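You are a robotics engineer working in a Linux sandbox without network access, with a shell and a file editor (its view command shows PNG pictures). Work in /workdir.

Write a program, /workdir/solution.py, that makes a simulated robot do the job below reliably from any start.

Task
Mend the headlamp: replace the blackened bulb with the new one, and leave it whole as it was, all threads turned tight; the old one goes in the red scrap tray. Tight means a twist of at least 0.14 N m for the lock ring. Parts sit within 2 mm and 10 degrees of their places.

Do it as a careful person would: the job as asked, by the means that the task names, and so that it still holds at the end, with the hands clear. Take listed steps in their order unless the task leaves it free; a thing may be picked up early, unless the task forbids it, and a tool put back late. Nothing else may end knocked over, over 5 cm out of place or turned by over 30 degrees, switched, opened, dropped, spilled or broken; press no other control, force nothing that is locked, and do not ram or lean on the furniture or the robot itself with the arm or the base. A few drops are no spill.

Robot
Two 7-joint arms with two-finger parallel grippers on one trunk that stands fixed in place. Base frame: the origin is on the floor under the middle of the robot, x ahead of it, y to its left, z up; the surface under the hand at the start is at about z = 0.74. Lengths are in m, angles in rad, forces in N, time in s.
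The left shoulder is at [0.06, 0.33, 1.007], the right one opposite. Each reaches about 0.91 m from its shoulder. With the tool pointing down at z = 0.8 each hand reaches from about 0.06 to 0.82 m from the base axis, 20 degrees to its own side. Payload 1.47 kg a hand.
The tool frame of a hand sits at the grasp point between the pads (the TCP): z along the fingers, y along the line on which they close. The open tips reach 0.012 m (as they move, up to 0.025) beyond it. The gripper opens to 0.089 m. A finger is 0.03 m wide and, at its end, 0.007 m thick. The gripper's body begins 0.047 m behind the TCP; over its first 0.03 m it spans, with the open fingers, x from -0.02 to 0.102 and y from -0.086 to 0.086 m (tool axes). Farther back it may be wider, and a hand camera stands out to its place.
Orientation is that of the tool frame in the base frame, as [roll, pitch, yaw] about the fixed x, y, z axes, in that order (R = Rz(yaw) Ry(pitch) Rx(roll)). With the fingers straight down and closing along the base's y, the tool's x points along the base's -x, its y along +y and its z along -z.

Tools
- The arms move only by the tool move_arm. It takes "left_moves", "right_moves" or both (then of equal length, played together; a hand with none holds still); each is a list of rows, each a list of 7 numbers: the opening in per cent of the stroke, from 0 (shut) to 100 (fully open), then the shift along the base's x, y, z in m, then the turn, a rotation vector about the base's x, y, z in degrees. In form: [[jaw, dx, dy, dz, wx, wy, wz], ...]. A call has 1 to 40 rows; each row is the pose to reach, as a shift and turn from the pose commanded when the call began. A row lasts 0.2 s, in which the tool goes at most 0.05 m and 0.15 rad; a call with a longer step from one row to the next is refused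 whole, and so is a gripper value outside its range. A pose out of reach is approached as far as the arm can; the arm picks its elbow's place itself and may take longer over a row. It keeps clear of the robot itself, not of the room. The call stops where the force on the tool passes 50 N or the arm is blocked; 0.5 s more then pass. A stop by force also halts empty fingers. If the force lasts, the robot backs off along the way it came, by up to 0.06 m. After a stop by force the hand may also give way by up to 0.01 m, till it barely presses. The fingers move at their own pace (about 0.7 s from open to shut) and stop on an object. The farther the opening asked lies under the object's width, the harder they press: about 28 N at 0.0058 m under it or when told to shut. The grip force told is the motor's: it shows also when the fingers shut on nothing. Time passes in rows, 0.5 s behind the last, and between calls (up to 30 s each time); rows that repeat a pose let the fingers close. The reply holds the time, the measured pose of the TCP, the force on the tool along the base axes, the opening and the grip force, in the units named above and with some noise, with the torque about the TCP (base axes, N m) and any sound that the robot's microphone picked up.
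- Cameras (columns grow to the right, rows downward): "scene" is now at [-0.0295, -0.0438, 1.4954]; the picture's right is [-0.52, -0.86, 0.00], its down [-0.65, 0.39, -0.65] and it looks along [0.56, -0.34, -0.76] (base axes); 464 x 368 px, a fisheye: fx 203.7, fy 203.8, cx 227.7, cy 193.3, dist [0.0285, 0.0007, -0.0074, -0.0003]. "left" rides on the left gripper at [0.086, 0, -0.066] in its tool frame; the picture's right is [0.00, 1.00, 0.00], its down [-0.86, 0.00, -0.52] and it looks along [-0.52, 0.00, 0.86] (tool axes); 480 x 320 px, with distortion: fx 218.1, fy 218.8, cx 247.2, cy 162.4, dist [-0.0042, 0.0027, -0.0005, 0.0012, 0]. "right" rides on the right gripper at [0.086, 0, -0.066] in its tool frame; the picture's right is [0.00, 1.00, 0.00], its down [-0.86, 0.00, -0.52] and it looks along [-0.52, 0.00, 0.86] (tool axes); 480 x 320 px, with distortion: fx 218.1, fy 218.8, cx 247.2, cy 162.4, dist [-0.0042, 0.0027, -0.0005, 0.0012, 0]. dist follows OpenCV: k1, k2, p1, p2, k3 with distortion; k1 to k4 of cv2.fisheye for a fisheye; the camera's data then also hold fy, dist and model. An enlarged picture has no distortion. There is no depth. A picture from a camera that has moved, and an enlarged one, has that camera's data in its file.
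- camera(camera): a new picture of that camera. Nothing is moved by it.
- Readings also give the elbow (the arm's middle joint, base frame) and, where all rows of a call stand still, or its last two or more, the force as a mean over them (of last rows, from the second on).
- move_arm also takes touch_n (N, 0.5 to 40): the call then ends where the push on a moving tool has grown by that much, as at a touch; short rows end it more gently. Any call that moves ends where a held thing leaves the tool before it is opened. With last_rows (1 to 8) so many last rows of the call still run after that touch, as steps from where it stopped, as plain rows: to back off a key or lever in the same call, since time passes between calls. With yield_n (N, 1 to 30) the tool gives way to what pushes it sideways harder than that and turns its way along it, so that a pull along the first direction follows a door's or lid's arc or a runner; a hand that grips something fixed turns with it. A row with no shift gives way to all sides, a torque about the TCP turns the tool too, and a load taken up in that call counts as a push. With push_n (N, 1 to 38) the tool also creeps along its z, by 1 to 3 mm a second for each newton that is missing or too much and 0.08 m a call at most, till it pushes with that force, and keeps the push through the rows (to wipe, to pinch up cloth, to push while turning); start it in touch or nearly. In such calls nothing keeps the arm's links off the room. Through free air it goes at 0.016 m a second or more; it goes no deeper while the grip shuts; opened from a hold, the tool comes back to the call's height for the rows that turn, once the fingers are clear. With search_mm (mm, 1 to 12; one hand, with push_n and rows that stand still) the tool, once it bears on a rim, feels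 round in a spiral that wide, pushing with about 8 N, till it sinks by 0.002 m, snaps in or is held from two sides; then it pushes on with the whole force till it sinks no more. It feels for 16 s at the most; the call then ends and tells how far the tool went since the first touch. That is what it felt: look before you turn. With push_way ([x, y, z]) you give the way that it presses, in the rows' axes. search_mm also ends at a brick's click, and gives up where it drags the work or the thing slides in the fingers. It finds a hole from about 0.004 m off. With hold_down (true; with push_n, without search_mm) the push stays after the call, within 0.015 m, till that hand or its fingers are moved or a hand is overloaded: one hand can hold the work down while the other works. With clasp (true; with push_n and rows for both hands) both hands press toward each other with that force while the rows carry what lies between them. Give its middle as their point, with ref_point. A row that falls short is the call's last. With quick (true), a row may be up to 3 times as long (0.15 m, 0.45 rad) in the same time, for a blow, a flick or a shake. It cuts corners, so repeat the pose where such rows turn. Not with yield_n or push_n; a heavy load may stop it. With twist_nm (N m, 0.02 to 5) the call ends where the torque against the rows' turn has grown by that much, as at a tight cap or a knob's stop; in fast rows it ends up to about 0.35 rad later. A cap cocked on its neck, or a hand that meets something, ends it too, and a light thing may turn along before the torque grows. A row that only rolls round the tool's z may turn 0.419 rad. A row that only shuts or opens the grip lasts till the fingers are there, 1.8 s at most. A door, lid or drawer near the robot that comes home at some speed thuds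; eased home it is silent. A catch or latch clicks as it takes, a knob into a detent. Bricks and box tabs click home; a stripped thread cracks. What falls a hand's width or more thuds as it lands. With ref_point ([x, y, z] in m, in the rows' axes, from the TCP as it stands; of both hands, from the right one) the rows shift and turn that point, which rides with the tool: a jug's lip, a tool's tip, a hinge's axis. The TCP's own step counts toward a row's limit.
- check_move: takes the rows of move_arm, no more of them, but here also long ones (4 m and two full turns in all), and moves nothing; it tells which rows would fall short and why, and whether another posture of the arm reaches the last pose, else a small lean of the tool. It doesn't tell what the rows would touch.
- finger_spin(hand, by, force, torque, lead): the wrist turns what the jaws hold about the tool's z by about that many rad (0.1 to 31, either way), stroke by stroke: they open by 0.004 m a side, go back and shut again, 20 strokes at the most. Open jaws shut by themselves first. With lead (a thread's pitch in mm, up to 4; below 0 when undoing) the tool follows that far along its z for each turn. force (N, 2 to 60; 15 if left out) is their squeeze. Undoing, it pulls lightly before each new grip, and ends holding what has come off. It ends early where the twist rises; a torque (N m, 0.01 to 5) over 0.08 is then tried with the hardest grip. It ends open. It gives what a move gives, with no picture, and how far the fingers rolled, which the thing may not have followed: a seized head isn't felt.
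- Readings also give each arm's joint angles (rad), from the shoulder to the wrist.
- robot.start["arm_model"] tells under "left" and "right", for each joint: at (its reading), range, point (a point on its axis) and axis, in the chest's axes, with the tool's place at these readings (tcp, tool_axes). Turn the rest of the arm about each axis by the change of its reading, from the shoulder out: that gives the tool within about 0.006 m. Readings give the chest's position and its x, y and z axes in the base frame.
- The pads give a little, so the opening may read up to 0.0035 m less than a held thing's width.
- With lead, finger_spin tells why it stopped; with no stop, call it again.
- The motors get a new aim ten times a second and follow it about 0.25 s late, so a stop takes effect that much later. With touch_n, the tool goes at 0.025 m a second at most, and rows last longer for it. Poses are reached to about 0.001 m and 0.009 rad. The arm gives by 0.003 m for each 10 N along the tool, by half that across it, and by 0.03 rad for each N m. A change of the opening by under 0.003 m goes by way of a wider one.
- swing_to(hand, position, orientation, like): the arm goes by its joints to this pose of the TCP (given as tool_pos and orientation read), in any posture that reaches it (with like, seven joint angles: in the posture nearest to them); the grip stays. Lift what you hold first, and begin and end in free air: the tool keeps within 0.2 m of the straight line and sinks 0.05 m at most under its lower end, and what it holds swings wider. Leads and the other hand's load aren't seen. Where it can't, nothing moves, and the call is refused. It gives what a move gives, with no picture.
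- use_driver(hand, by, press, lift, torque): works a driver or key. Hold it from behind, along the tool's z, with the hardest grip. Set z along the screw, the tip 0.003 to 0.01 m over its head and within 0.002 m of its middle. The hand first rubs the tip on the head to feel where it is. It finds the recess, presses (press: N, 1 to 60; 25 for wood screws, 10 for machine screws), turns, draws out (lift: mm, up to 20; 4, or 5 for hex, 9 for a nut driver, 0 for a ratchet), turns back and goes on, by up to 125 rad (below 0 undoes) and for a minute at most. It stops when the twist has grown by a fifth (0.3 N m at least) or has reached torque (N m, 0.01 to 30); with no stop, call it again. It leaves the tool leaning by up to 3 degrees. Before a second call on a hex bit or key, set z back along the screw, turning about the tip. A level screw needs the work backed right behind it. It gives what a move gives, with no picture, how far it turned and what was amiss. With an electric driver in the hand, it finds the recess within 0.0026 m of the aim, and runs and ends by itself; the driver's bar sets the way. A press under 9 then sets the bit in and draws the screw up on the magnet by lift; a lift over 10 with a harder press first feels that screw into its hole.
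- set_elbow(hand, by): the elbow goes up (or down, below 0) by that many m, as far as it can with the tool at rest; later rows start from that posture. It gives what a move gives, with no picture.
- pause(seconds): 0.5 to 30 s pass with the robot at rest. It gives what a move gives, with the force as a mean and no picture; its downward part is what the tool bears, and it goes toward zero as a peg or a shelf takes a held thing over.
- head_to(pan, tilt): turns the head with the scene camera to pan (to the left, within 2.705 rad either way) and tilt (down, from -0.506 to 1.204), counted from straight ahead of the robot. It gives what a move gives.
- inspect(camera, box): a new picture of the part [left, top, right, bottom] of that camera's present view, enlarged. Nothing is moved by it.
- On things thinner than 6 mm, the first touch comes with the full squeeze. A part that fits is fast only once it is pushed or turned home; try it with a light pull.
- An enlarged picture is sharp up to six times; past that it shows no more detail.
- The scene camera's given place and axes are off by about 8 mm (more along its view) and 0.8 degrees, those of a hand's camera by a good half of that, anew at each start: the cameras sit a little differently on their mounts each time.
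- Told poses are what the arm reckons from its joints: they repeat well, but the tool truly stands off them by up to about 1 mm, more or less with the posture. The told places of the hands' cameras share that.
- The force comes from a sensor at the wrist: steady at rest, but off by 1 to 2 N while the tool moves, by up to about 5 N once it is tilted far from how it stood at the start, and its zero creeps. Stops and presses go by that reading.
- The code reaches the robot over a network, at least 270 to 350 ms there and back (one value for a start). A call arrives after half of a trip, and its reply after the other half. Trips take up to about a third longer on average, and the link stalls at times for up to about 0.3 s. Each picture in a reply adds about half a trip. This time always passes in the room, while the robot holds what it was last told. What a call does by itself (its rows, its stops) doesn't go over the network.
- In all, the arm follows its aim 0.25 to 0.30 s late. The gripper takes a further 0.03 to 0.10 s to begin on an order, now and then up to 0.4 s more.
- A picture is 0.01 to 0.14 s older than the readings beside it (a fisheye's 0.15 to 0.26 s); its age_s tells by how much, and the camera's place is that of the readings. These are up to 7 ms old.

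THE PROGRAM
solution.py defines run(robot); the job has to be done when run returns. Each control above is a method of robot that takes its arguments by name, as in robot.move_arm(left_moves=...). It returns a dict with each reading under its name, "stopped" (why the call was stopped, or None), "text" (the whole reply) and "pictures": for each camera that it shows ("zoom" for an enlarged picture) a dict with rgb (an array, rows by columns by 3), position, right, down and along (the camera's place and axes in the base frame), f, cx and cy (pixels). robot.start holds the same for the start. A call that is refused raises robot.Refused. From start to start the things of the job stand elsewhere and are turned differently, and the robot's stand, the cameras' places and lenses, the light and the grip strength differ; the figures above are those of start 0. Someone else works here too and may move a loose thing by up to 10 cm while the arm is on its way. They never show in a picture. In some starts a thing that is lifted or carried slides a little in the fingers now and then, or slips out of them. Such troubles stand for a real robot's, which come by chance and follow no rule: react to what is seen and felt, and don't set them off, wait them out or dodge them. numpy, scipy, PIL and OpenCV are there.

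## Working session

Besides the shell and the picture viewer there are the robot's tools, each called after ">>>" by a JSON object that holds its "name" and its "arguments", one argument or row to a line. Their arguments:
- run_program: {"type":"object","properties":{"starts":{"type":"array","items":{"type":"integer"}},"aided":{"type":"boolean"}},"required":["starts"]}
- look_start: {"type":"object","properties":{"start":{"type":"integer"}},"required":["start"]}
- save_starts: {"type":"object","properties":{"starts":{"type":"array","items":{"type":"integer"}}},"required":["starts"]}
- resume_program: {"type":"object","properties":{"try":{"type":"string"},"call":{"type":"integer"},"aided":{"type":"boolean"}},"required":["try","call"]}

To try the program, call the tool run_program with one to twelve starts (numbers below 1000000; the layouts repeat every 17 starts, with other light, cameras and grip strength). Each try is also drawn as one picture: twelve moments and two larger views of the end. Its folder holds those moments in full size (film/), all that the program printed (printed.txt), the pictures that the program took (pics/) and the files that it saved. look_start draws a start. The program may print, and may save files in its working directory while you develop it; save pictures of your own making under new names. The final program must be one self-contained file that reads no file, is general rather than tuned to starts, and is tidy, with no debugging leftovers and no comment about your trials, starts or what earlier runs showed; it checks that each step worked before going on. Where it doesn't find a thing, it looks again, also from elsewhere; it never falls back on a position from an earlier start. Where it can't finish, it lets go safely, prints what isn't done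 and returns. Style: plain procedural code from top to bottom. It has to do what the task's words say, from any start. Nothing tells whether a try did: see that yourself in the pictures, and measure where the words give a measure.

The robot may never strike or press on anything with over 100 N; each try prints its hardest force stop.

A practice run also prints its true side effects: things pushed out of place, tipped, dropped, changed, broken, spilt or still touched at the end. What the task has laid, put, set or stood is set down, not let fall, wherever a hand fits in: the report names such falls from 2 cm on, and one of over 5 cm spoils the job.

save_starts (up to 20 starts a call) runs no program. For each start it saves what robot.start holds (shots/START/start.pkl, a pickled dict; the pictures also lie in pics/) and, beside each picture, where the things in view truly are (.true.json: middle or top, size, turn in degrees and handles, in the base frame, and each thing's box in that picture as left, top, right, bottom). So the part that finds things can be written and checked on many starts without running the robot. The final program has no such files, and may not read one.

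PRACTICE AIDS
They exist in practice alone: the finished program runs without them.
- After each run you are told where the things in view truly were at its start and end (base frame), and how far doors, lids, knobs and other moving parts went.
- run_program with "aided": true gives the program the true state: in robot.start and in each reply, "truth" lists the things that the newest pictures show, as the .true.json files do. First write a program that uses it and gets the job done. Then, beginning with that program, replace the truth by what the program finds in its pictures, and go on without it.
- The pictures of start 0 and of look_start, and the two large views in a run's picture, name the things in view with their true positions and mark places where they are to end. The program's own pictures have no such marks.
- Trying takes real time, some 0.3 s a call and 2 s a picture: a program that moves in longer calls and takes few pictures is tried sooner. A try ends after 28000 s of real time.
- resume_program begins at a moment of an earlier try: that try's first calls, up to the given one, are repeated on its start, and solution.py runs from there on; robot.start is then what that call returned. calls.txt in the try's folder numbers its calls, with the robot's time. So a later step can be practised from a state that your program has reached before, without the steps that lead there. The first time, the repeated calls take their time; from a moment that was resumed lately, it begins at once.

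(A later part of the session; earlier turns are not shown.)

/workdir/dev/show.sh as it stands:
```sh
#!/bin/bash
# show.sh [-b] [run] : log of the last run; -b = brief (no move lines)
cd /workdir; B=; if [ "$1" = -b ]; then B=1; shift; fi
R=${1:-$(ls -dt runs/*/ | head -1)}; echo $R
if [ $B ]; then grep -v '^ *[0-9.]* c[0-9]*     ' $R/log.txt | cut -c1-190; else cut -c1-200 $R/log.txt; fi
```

```bash
cd /workdir; dev/show.sh runs/021_start14 | sed -n '/plan new bulb/,$p' | cut -c1-185
```

```text
 377.1 c158 > plan new bulb
 377.1 c158   plan right tool [506.8 166.7 812.7] tilt 0.2@-62 yaw -155.2 slant 0 goal [659.9 -50.1 853. ] tilt 0.0@0 yaw -179.7 9.2s
 377.1 c158 > grasp right new bulb
 385.3 c159     r 3  [ 653.6 -335.   872.5] tilt 0.0@31 yaw 121.1 q3 -24 q7 50 roll 238 st 530 w 33.5 F [-0.1 -0.6  0.1] Mz 0.000   
 390.2 c160     r 20  [496.9 154.7 872.6] tilt 0.2@-94 yaw -155.3 q3 2 q7 24 roll 203 st 587 w 33.5 F [ 0.2 -0.6  0.4] Mz 0.000   
 391.7 c161     r 3  [506.8 166.2 853.2] tilt 0.3@-113 yaw -154.8 q3 2 q7 24 roll 203 st 598 w 33.5 F [-0.2 -0.5  0.2] Mz 0.010   
 393.0 c162     r 2  [506.7 166.1 853. ] tilt 0.2@-94 yaw -154.8 q3 2 q7 24 roll 203 st 598 w 33.5 F [-0.2 -0.8  0.3] Mz 0.000   
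 393.0 c163 LOCATE bulb 1 1 [506.7 166.3 785.7] tilt 0.1@20 yaw 34.8 sup 0.70 moved [-0.1 -0.4 -0. ] [-0.2  0.1 -0. ] 0.3s
 395.3 c164     r 3  [506.7 166.1 853. ] tilt 0.3@91 yaw -155.3 q3 2 q7 24 roll 203 st 600 w 33.5 F [-0.3 -0.8  0.4] Mz 0.010   
 398.1 c165     r 8 {'touch_n': 8} [506.4 167.  812.5] tilt 0.5@-32 yaw -155.3 q3 3 q7 24 roll 203 st 595 w 33.5 F [-0.2 -0.6  0.5] Mz 0.010   
 399.6 c166     r 3  [507.6 166.4 812.6] tilt 0.3@91 yaw -155.3 q3 2 q7 24 roll 203 st 596 w 33.5 F [-0.2 -0.7  0.3] Mz 0.010   
 401.3 c167     r 2  [507.6 166.4 812.6] tilt 0.3@91 yaw -155.3 q3 2 q7 24 roll 203 st 596 w 17.7 F [-0.1 -0.5  0.7] Mz 0.010   
 401.3 c167 > lift right 15
 404.0 c168     r 9 {'touch_n': 15} [507.2 166.3 824.6] tilt 0.3@91 yaw -155.3 q3 2 q7 24 roll 203 st 596 w 17.7 F [-0.1 -0.6  0. ] Mz 0.010   
 406.0 c169     r 6  [507.1 166.3 870.4] tilt 0.3@91 yaw -155.3 q3 2 q7 24 roll 203 st 603 w 17.7 F [-0.4 -0.6  0.2] Mz 0.010   
 408.5 c170     r 6  [465.  118.7 950.3] tilt 0.2@86 yaw -155.3 q3 1 q7 23 roll 203 st 563 w 17.7 F [-0.3 -0.7  0.3] Mz 0.010   
 414.0 c171     r 23  [637.2 -58.9 950.7] tilt 0.2@-129 yaw -9.6 q3 19 q7 -139 roll 35 st 592 w 17.7 F [-0.5 -0.7 -0.2] Mz 0.010   
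 415.4 c172     r 3  [659.2 -50.3 937.5] tilt 0.3@-60 yaw -9.7 q3 19 q7 -139 roll 35 st 612 w 17.7 F [-0.1 -0.7  0. ] Mz 0.010   
 415.4 c172 > measure_in_hand right
 415.4 c173 LOCATE bulb 1 1 [658.4 -49.5 908. ] tilt 1.3@90 yaw -179.4 sup 0.33 moved [-1.4  1.3 -2.5] [-1.2 -0.2  0.2] 0.2s
 415.4 c173   in hand [  0.8  -0.5 -26.9] tilt 0.3@96 yaw -169.9
 415.4 c174 LOCATE socket 1 1 [660.8 -50.1 853.4] tilt 0.0@-152 yaw -179.9 sup 0.60 moved [ 0.9 -0.  -0.2] [ 0.  -0.  -0.2] 0.1s
 415.4 c174 > lower right 5
 418.4 c175     r 3  [660.1 -49.5 934.3] tilt 0.3@-133 yaw -10.2 q3 19 q7 -139 roll 35 st 610 w 17.7 F [-0.2 -0.3  0.3] Mz 0.010   
 421.3 c176     r 9 {'touch_n': 7} [660.3 -49.2 894.6] tilt 0.4@-45 yaw -9.7 q3 19 q7 -139 roll 35 st 603 w 17.7 F [-0.1 -0.6  0.2] Mz 0.010   
 422.8 c177     r 3  [660.2 -50.2 894.6] tilt 0.4@-136 yaw -10.2 q3 18 q7 -138 roll 35 st 600 w 17.7 F [ 0.  -0.6 -0.1] Mz 0.000   
 426.0 c178     r 22 {'touch_n': 5} [660.4 -50.1 887.7] tilt 0.4@-136 yaw -10.2 q3 18 q7 -138 roll 35 st 599 w 17.7 F [-0.2 -0.3  0.6] Mz 0.000 stopped in row 12 (right hand): the force
 426.0 c178   over 7.9
 427.1 c179     r 1  [660.5 -50.  887.7] tilt 0.4@-136 yaw -10.2 q3 18 q7 -138 roll 35 st 599 w 17.7 F [-0.6 -0.8  0.6] Mz 0.010   
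 427.1 c179 > press right 8
 444.6 c180     r 5 {'push_n': 8, 'push_way': [0, 0, -1], 'search_mm': 2} [658.8 -50.3 883.2] tilt 1.0@-136 yaw -9.7 q3 19 q7 -138 roll 35 st 594 w 17.7 F [ 3.8 -1.8  8.7] Mz 0.030   
 444.6 c180   text time: 444.6
 446.0 c181     r 3  [658.9 -50.2 883.2] tilt 1.0@-142 yaw -7.9 q3 20 q7 -140 roll 33 st 594 w 17.7 F [ 3.4 -1.7  8.7] Mz -0.100   
 446.0 c181 > press right 8
 463.1 c182     r 5 {'push_n': 8, 'push_way': [0, 0, -1], 'search_mm': 2} [658.7 -50.5 882.8] tilt 1.4@-132 yaw -6.7 q3 21 q7 -141 roll 32 st 592 w 17.7 F [5.8 2.2 6.8] Mz -0.130   
 463.1 c182   text time: 463.1
 465.2 c183     r 6  [658.3 -50.2 882.7] tilt 1.3@-141 yaw -12.3 q3 20 q7 -135 roll 37 st 592 w 18.0 F [6.  1.  7.5] Mz 0.150   
 465.2 c183 > press right 8
 482.3 c184     r 5 {'push_n': 8, 'push_way': [0, 0, -1], 'search_mm': 2} [658.7 -50.3 882.4] tilt 0.8@-107 yaw -16.8 q3 19 q7 -131 roll 42 st 595 w 18.0 F [8.2 3.4 7. ] Mz 0.080   
 482.3 c184   text time: 482.3
 482.3 c184 > release right
 484.2 c185     r 2  [658.8 -50.2 882.4] tilt 0.8@-107 yaw -16.8 q3 19 q7 -131 roll 42 st 595 w 33.5 F [-0.1 -0.9  0.5] Mz 0.000   
 486.5 c186     r 7  [654.1 -53.7 914. ] tilt 0.5@-7 yaw -16.8 q3 20 q7 -132 roll 42 st 601 w 33.5 F [ 0.  -0.7  0.5] Mz 0.000   
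 486.5 c186 > find new bulb
 486.5 c186 > examine new bulb False
 488.4 c187     r 5  [638.7 -41.3 989.8] tilt 0.2@-17 yaw -25.1 q3 19 q7 -123 roll 52 st 616 w 33.5 F [-0.3 -0.6  0.5] Mz 0.010   
 493.3 c189     r 17  [665.9 -34.7 990.6] tilt 3.2@-164 yaw -120.1 q3 4 q7 -33 roll 146 st 627 w 33.5 F [ 0.  -1.   0.2] Mz 0.020   
 497.9 c191     r 16  [671.9 -66.  990.1] tilt 3.3@-157 yaw 144.9 q3 -11 q7 55 roll 238 st 619 w 33.5 F [-0.1 -0.5  0.8] Mz 0.010   
 497.9 c192 LOCATE body 1 3 [659.9 -50.3 854.6] tilt 0.7@27 yaw 0.0 sup 0.57  0.3s
 497.9 c192 LOCATE bulb 60 3 [659.6 -50.2 853.3] tilt 0.2@74 yaw 178.7 sup 0.60  6.5s
 497.9 c192 > work_on ring
 497.9 c192 > plan ring
 497.9 c192   plan right tool [ 510.4 -189.6  763.7] tilt 0.1@-109 yaw -129.9 slant 0 goal [659.9 -50.1 856.7] tilt 0.0@0 yaw -19.7 0.6s
 497.9 c192 > grasp right ring
 509.2 c193     r 15  [ 510.2 -190.   803.9] tilt 0.1@-40 yaw -130.0 q3 0 q7 -33 roll 147 st 398 w 33.5 F [-0.3 -0.8  0.7] Mz 0.010   
 510.9 c194     r 2  [ 510.3 -190.   803.8] tilt 0.1@-40 yaw -130.0 q3 0 q7 -33 roll 147 st 398 w 70.7 F [-0.1 -0.7  0.6] Mz 0.000   
 510.9 c195 LOCATE ring 1 1 [ 510.6 -189.5  755.1] tilt 0.1@-116 yaw -19.9 sup 0.71 moved [ 0.2  0.1 -0. ] [-0. -0. -0.] 0.1s
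 513.0 c196     r 3  [ 510.3 -190.   803.8] tilt 0.1@-40 yaw -130.0 q3 0 q7 -33 roll 147 st 398 w 70.7 F [ 0.  -0.7  0.5] Mz 0.010   
 515.9 c197     r 8 {'touch_n': 8} [ 510.5 -188.5  763.4] tilt 0.2@-40 yaw -129.5 q3 -2 q7 -34 roll 147 st 397 w 70.7 F [-0.3 -0.6  0.6] Mz 0.010   
 517.4 c198     r 3  [ 511.  -189.8  763.4] tilt 0.4@-166 yaw -130.0 q3 -2 q7 -34 roll 147 st 395 w 70.7 F [ 0.  -0.8  0.4] Mz 0.010   
 519.1 c199     r 2  [ 510.9 -189.8  763.2] tilt 0.4@-166 yaw -130.0 q3 -2 q7 -34 roll 147 st 395 w 54.2 F [-0.1 -0.6  0.3] Mz 0.010   
 519.1 c199 > lift right 15
 521.8 c200     r 9 {'touch_n': 15} [ 510.6 -190.   775.2] tilt 0.4@-166 yaw -130.0 q3 -2 q7 -34 roll 147 st 395 w 54.2 F [ 0.  -0.4  0.5] Mz 0.010   
 523.8 c201     r 6  [ 511.3 -189.8  821.6] tilt 0.4@-166 yaw -130.0 q3 -2 q7 -33 roll 147 st 400 w 54.2 F [-0.1 -0.8  0.3] Mz 0.010   
 526.2 c202     r 6  [ 449.9 -209.1  901.1] tilt 0.4@-166 yaw -130.0 q3 -2 q7 -32 roll 147 st 359 w 54.2 F [ 0.  -0.6  0.3] Mz 0.010   
 530.9 c203     r 19  [645.5 -56.1 923.1] tilt 0.4@-28 yaw -15.1 q3 11 q7 -136 roll 40 st 594 w 54.2 F [-0.2 -0.8  0.2] Mz 0.010   
 532.4 c204     r 3  [659.8 -49.8 922.7] tilt 0.3@-125 yaw -15.1 q3 11 q7 -136 roll 40 st 607 w 54.2 F [-0.3 -0.8  0.1] Mz 0.010   
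 532.4 c204 > measure_in_hand right
 532.4 c205 LOCATE ring 1 1 [659.8 -49.7 914.1] tilt 0.5@152 yaw 95.0 sup 0.59 moved [ 0.1  0.5 -0.4] [-0.2 -0.2  0. ] 0.2s
 532.4 c205   in hand [ 0.   0.  -8.6] tilt 0.6@132 yaw 110.1
 534.4 c206     r 0 {'seconds': 0.5} [659.8 -49.9 922.8] tilt 0.3@-125 yaw -15.1 q3 11 q7 -136 roll 40 st 607 w 54.2 F [-0.3 -0.5  0.4] Mz 0.010   
 534.4 c206 > lower right 4
 535.9 c207     r 3  [659.9 -49.7 919.6] tilt 0.4@-27 yaw -14.6 q3 11 q7 -137 roll 40 st 609 w 54.2 F [-0.3 -0.7  0.7] Mz 0.010   
 538.8 c208     r 9 {'touch_n': 6} [660.5 -50.3 880.3] tilt 0.9@-70 yaw -15.1 q3 11 q7 -136 roll 40 st 598 w 54.2 F [-0.2 -0.8  0.2] Mz 0.010   
 540.2 c209     r 3  [660.5 -50.3 880.5] tilt 0.8@-76 yaw -15.1 q3 11 q7 -136 roll 40 st 598 w 54.2 F [-0.3 -0.5  0.2] Mz 0.010   
 543.9 c210     r 23 {'touch_n': 4} [659.9 -50.1 868.1] tilt 0.4@-51 yaw -15.1 q3 11 q7 -136 roll 40 st 596 w 54.2 F [ 0.3 -0.3  0.3] Mz 0.020 stopped in row 14 (right hand): the force 
 543.9 c210   over 2.8
 543.9 c210 > tighten right 0.01
 554.8 c211     r 40 {'push_n': 4, 'twist_nm': 0.08} [660.1 -49.8 867.3] tilt 0.3@132 yaw 149.7 q3 -21 q7 47 roll 235 st 596 w 54.2 F [-1.4 -1.   3.6] Mz 0.040   
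 555.9 c212     r 1 {'push_n': 4, 'twist_nm': 0.08} [660.1 -49.8 867.3] tilt 0.3@127 yaw 144.7 q3 -22 q7 52 roll 240 st 596 w 54.2 F [-1.4 -0.9  3.7] Mz 0.040   
 561.1 c213     r 22 {'push_n': 4, 'twist_nm': 0.08} [660.  -50.1 866.7] tilt 0.4@3 yaw 39.0 q3 -38 q7 152 roll 346 st 597 w 54.2 F [-1.6 -0.9  4. ] Mz 0.040   
 561.1 c213 > wind_back right -1
 563.0 c214     r 2  [660.  -50.1 866.7] tilt 0.4@3 yaw 39.0 q3 -38 q7 152 roll 346 st 597 w 67.6 F [ 0.  -0.7  0.6] Mz 0.010   
 571.7 c215     r 39  [659.8 -50.3 865. ] tilt 0.4@-73 yaw -11.1 q3 19 q7 -137 roll 36 st 595 w 67.6 F [-0.1 -0.6  0.2] Mz 0.010   
 573.2 c216     r 3  [659.8 -50.3 866.6] tilt 0.3@31 yaw -11.3 q3 19 q7 -136 roll 36 st 597 w 67.6 F [ 0.1 -0.7  0.3] Mz 0.010   
 574.9 c217     r 2  [659.8 -49.9 866.9] tilt 0.1@27 yaw -11.3 q3 19 q7 -136 roll 36 st 596 w 54.9 F [-0.2 -0.8  2.6] Mz 0.010   
 585.0 c218     r 40 {'push_n': 4, 'twist_nm': 0.08} [660.3 -50.3 865.7] tilt 0.4@166 yaw 153.5 q3 -14 q7 46 roll 231 st 594 w 54.9 F [-1.2 -0.6  4.4] Mz 0.040   
 586.0 c219     r 1 {'push_n': 4, 'twist_nm': 0.08} [660.3 -50.3 865.7] tilt 0.4@162 yaw 148.7 q3 -15 q7 51 roll 236 st 594 w 54.9 F [-1.3 -0.7  4.3] Mz 0.030   
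 587.8 c220     r 22 {'push_n': 4, 'twist_nm': 0.08} [660.3 -50.4 865.6] tilt 0.4@137 yaw 132.6 q3 -18 q7 66 roll 252 st 595 w 54.9 F [0.2 0.3 1.6] Mz -0.120 stopped in row 5 (right han
 589.5 c221     r 4  [660.2 -50.4 865.6] tilt 0.4@127 yaw 130.2 q3 -18 q7 68 roll 255 st 595 w 54.9 F [ 0.  -0.9  0.5] Mz 0.170   
 590.9 c222     r 0 {'seconds': 0.5} [660.2 -50.4 865.6] tilt 0.4@127 yaw 130.2 q3 -18 q7 68 roll 255 st 595 w 54.9 F [-0.1 -0.9  0.3] Mz 0.160   
 592.5 c223     r 4  [660.2 -50.4 865.6] tilt 0.4@124 yaw 127.0 q3 -19 q7 71 roll 258 st 595 w 54.9 F [-0.5 -0.5  0.7] Mz 0.190   
 593.8 c224     r 0 {'seconds': 0.5} [660.2 -50.4 865.6] tilt 0.4@124 yaw 127.0 q3 -19 q7 71 roll 258 st 595 w 54.9 F [-0.4 -0.6  0.7] Mz 0.190   
 595.5 c225     r 4  [660.2 -50.4 865.5] tilt 0.4@121 yaw 124.2 q3 -19 q7 74 roll 261 st 595 w 54.9 F [-0.1 -0.7  0.4] Mz 0.230   
 596.8 c226     r 0 {'seconds': 0.5} [660.2 -50.4 865.5] tilt 0.4@121 yaw 124.2 q3 -19 q7 74 roll 261 st 595 w 54.9 F [ 0.  -0.6  0.3] Mz 0.220   
 598.5 c227     r 4  [660.2 -50.4 865.5] tilt 0.4@126 yaw 121.1 q3 -20 q7 76 roll 264 st 595 w 54.9 F [-0.4 -1.2  0.5] Mz 0.240   
 599.9 c228     r 0 {'seconds': 0.5} [660.2 -50.4 865.5] tilt 0.4@126 yaw 121.1 q3 -20 q7 77 roll 264 st 595 w 54.9 F [-0.3 -1.   0.5] Mz 0.250   
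 599.9 c228 > release right
 601.4 c229     r 2  [660.2 -50.4 865.5] tilt 0.4@116 yaw 120.6 q3 -20 q7 77 roll 264 st 596 w 71.6 F [-0.4 -0.6  0.8] Mz 0.020   
 603.7 c230     r 7  [660.8 -50.2 905.9] tilt 0.4@116 yaw 120.6 q3 -20 q7 78 roll 264 st 605 w 71.6 F [-0.1 -0.6  0.5] Mz 0.010   
 603.7 c230 > find ring
 603.7 c230 > examine ring False
 605.8 c231     r 6  [677.9 -62.7 964.7] tilt 0.4@-142 yaw 145.1 q3 -16 q7 54 roll 238 st 630 w 71.6 F [-0.3 -0.9  0.2] Mz 0.010   
 610.5 c233     r 16  [666.  -34.5 965.7] tilt 3.0@-160 yaw -120.0 q3 1 q7 -34 roll 146 st 619 w 71.6 F [-0.4 -0.5  0.5] Mz 0.010   
 615.4 c235     r 17  [640.4 -40.3 964.9] tilt 0.1@-115 yaw -24.9 q3 18 q7 -123 roll 51 st 608 w 71.6 F [ 0.1 -0.6  0.3] Mz 0.010   
 615.4 c236 LOCATE ring 1 3 [660.  -50.1 857.1] tilt 0.6@-4 yaw -0.0 sup 0.74  0.4s
 615.4 c236 > work_on boot
 615.4 c236 > plan boot
 615.4 c236   plan right tool [460.  -39.4 800. ] tilt 0.2@64 yaw -120.0 slant 0 goal [659.9 -50.  832.7] tilt 0.0@0 yaw 0.0 1.1s
 615.4 c236 > grasp right boot
 621.1 c237     r 16  [460.5 -39.1 839.9] tilt 0.1@-30 yaw -120.1 q3 6 q7 -23 roll 156 st 427 w 71.6 F [-0.5 -0.8  0.5] Mz 0.010   
 622.8 c238     r 2  [460.5 -39.1 840. ] tilt 0.1@-30 yaw -120.0 q3 6 q7 -23 roll 156 st 427 w 45.6 F [-0.5 -0.9  0.3] Mz 0.000   
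 622.8 c239 LOCATE boot 1 1 [459.8 -39.8 739.3] tilt 0.4@62 yaw 0.0 sup 0.70 moved [-0.1 -0.2  0. ] [-0.1  0.1 -0. ] 0.1s
 624.9 c240     r 3  [459.4 -39.2 839.9] tilt 0.5@87 yaw -120.0 q3 6 q7 -22 roll 156 st 427 w 45.6 F [-0.3 -1.1  0.4] Mz 0.010   
 627.8 c241     r 7 {'touch_n': 8} [460.1 -39.4 800.1] tilt 0.5@87 yaw -120.0 q3 6 q7 -21 roll 156 st 422 w 45.6 F [-0.5 -0.9  0.5] Mz 0.020   
 629.2 c242     r 3  [460.2 -39.6 800. ] tilt 0.8@41 yaw -120.0 q3 6 q7 -22 roll 156 st 424 w 45.6 F [-0.3 -0.8  0.5] Mz 0.010   
 630.7 c243     r 2  [460.2 -39.6 800.1] tilt 0.8@41 yaw -120.0 q3 6 q7 -22 roll 156 st 424 w 29.5 F [-0.2 -1.   0.5] Mz 0.010   
 630.7 c243 > lift right 30
 633.4 c244     r 9 {'touch_n': 30} [459.9 -39.6 812.1] tilt 0.8@45 yaw -120.0 q3 6 q7 -22 roll 156 st 425 w 29.5 F [ 0.1 -0.8  0.2] Mz 0.010   
 635.5 c245     r 6  [460.7 -39.5 857.7] tilt 0.8@45 yaw -120.0 q3 6 q7 -23 roll 156 st 434 w 29.5 F [-0.2 -0.9  0.2] Mz 0.010   
 637.8 c246     r 6  [408.4 -76.9 937.9] tilt 0.8@41 yaw -120.0 q3 7 q7 -25 roll 156 st 400 w 29.5 F [-0.3 -1.   0.2] Mz 0.010   
 640.7 c247     r 10  [645.9 -57.3 950.9] tilt 0.2@-1 yaw -120.0 q3 3 q7 -34 roll 145 st 602 w 29.5 F [-0.3 -0.9  0.3] Mz 0.020   
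 642.2 c248     r 3  [660.3 -50.  952.2] tilt 0.7@-5 yaw -120.0 q3 3 q7 -34 roll 145 st 620 w 29.5 F [-0.4 -0.9  0. ] Mz 0.010   
 642.2 c248 > measure_in_hand right
 642.2 c249 LOCATE boot 1 1 [660.1 -49.8 891.4] tilt 0.2@-49 yaw 0.0 sup 0.74 moved [ 0.2 -0.3 -0. ] [-0.1 -0.1 -0. ] 0.1s
 642.2 c249   in hand [ -0.3   0.4 -60.8] tilt 0.6@-53 yaw 120.0
 642.2 c249 > lower right 4
 644.3 c250     r 3  [659.6 -50.2 947.6] tilt 0.3@18 yaw -120.1 q3 3 q7 -34 roll 145 st 616 w 29.5 F [-0.4 -1.1  0.1] Mz 0.010   
 647.1 c251     r 9 {'touch_n': 6} [660.2 -49.6 907.9] tilt 0.5@3 yaw -120.0 q3 1 q7 -35 roll 145 st 607 w 29.5 F [-0.3 -0.9 -0.1] Mz 0.010   
 648.6 c252     r 3  [660.3 -50.9 909.1] tilt 0.5@3 yaw -120.0 q3 1 q7 -35 roll 145 st 607 w 29.5 F [ 0.  -0.9  0.2] Mz 0.010   
 653.5 c253     r 23 {'touch_n': 4} [660.  -50.1 893. ] tilt 0.6@17 yaw -120.1 q3 1 q7 -35 roll 145 st 603 w 29.5 F [ 0.9 -0.6  0.8] Mz 0.000 stopped in row 20 (right hand): the force o
 653.5 c253   over -0.5
 653.5 c253 > press right 15
 655.3 c254     r 5 {'push_n': 15, 'push_way': [0, 0, -1]} [660.1 -50.1 892.9] tilt 0.4@12 yaw -120.1 q3 1 q7 -35 roll 145 st 603 w 29.5 F [-7.8 -4.9 14.8] Mz 0.020   
 655.3 c254   text 
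 657.2 c255     r 5  [660.  -50.1 892.9] tilt 0.4@12 yaw -120.1 q3 1 q7 -35 roll 145 st 603 w 29.5 F [-5.1 -3.9 12.9] Mz 0.010   
 659.6 c256     r 15 {'touch_n': 2} [660.  -50.1 893. ] tilt 0.6@25 yaw -120.1 q3 1 q7 -35 roll 145 st 603 w 29.5 F [-0.4 -1.1  0.7] Mz 0.010 stopped in row 8 (right hand): the force on
 659.6 c256 > press right 8
 661.5 c257     r 5 {'push_n': 8, 'push_way': [0, 0, -1]} [660.  -50.1 892.9] tilt 0.6@25 yaw -120.1 q3 1 q7 -35 roll 145 st 603 w 29.5 F [-3.4 -2.6  8.4] Mz 0.010   
 661.5 c257   text 
 661.5 c257 > release right
 663.4 c258     r 2  [660.  -50.1 892.9] tilt 0.6@25 yaw -120.1 q3 1 q7 -34 roll 145 st 603 w 46.5 F [-0.2 -0.8  0.5] Mz 0.020   
 665.6 c259     r 7  [660.  -49.1 927.4] tilt 1.0@16 yaw -120.1 q3 1 q7 -35 roll 145 st 614 w 46.5 F [-0.4 -1.   0.4] Mz 0.010   
 665.6 c259 > find boot
 665.6 c259 > examine boot False
 669.8 c260     r 16  [677.7 -63.6 971.3] tilt 0.1@4 yaw 145.2 q3 -14 q7 54 roll 238 st 634 w 46.5 F [-0.2 -1.1  0.1] Mz 0.010   
 674.4 c262     r 16  [666.  -33.7 971.7] tilt 3.1@-156 yaw -119.9 q3 2 q7 -33 roll 146 st 621 w 46.5 F [-0.5 -0.9  0.1] Mz 0.020   
 679.1 c264     r 16  [639.7 -40.6 971.6] tilt 0.1@-64 yaw -25.0 q3 19 q7 -123 roll 52 st 610 w 46.5 F [ 0.2 -1.  -0.1] Mz 0.010   
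 679.1 c265 LOCATE boot 1 3 [659.7 -50.2 832.5] tilt 0.2@47 yaw 0.0 sup 0.68  0.2s
 684.8 c266     r 20  [ 400.7 -499.9 1029.5] tilt 0.1@-102 yaw -71.6 q3 -9 q7 -132 roll 45 st 407 w 46.5 F [-0.5 -0.8  0.4] Mz 0.010   
 684.8 c266 END tray [ 658.4 -316.4  744. ] tilt 0.0@0 yaw 89.8
 684.8 c266 END boot [659.7 -50.2 832.5] tilt 0.2@47 yaw -0.1
 684.8 c266 END lamp [659.9 -50.1 853.5] tilt 0.0@0 yaw -179.7
 684.8 c266 END socket [659.9 -50.1 853.5] tilt 0.0@0 yaw -179.7
 684.8 c266 END new bulb [659.6 -50.2 853.3] tilt 0.2@74 yaw 178.7
 684.8 c266 END ring [660.  -50.1 857.1] tilt 0.6@-4 yaw 132.4
 684.8 c266 END old bulb [ 655.6 -320.7  764.6] tilt 70.7@-102 yaw 145.7
```

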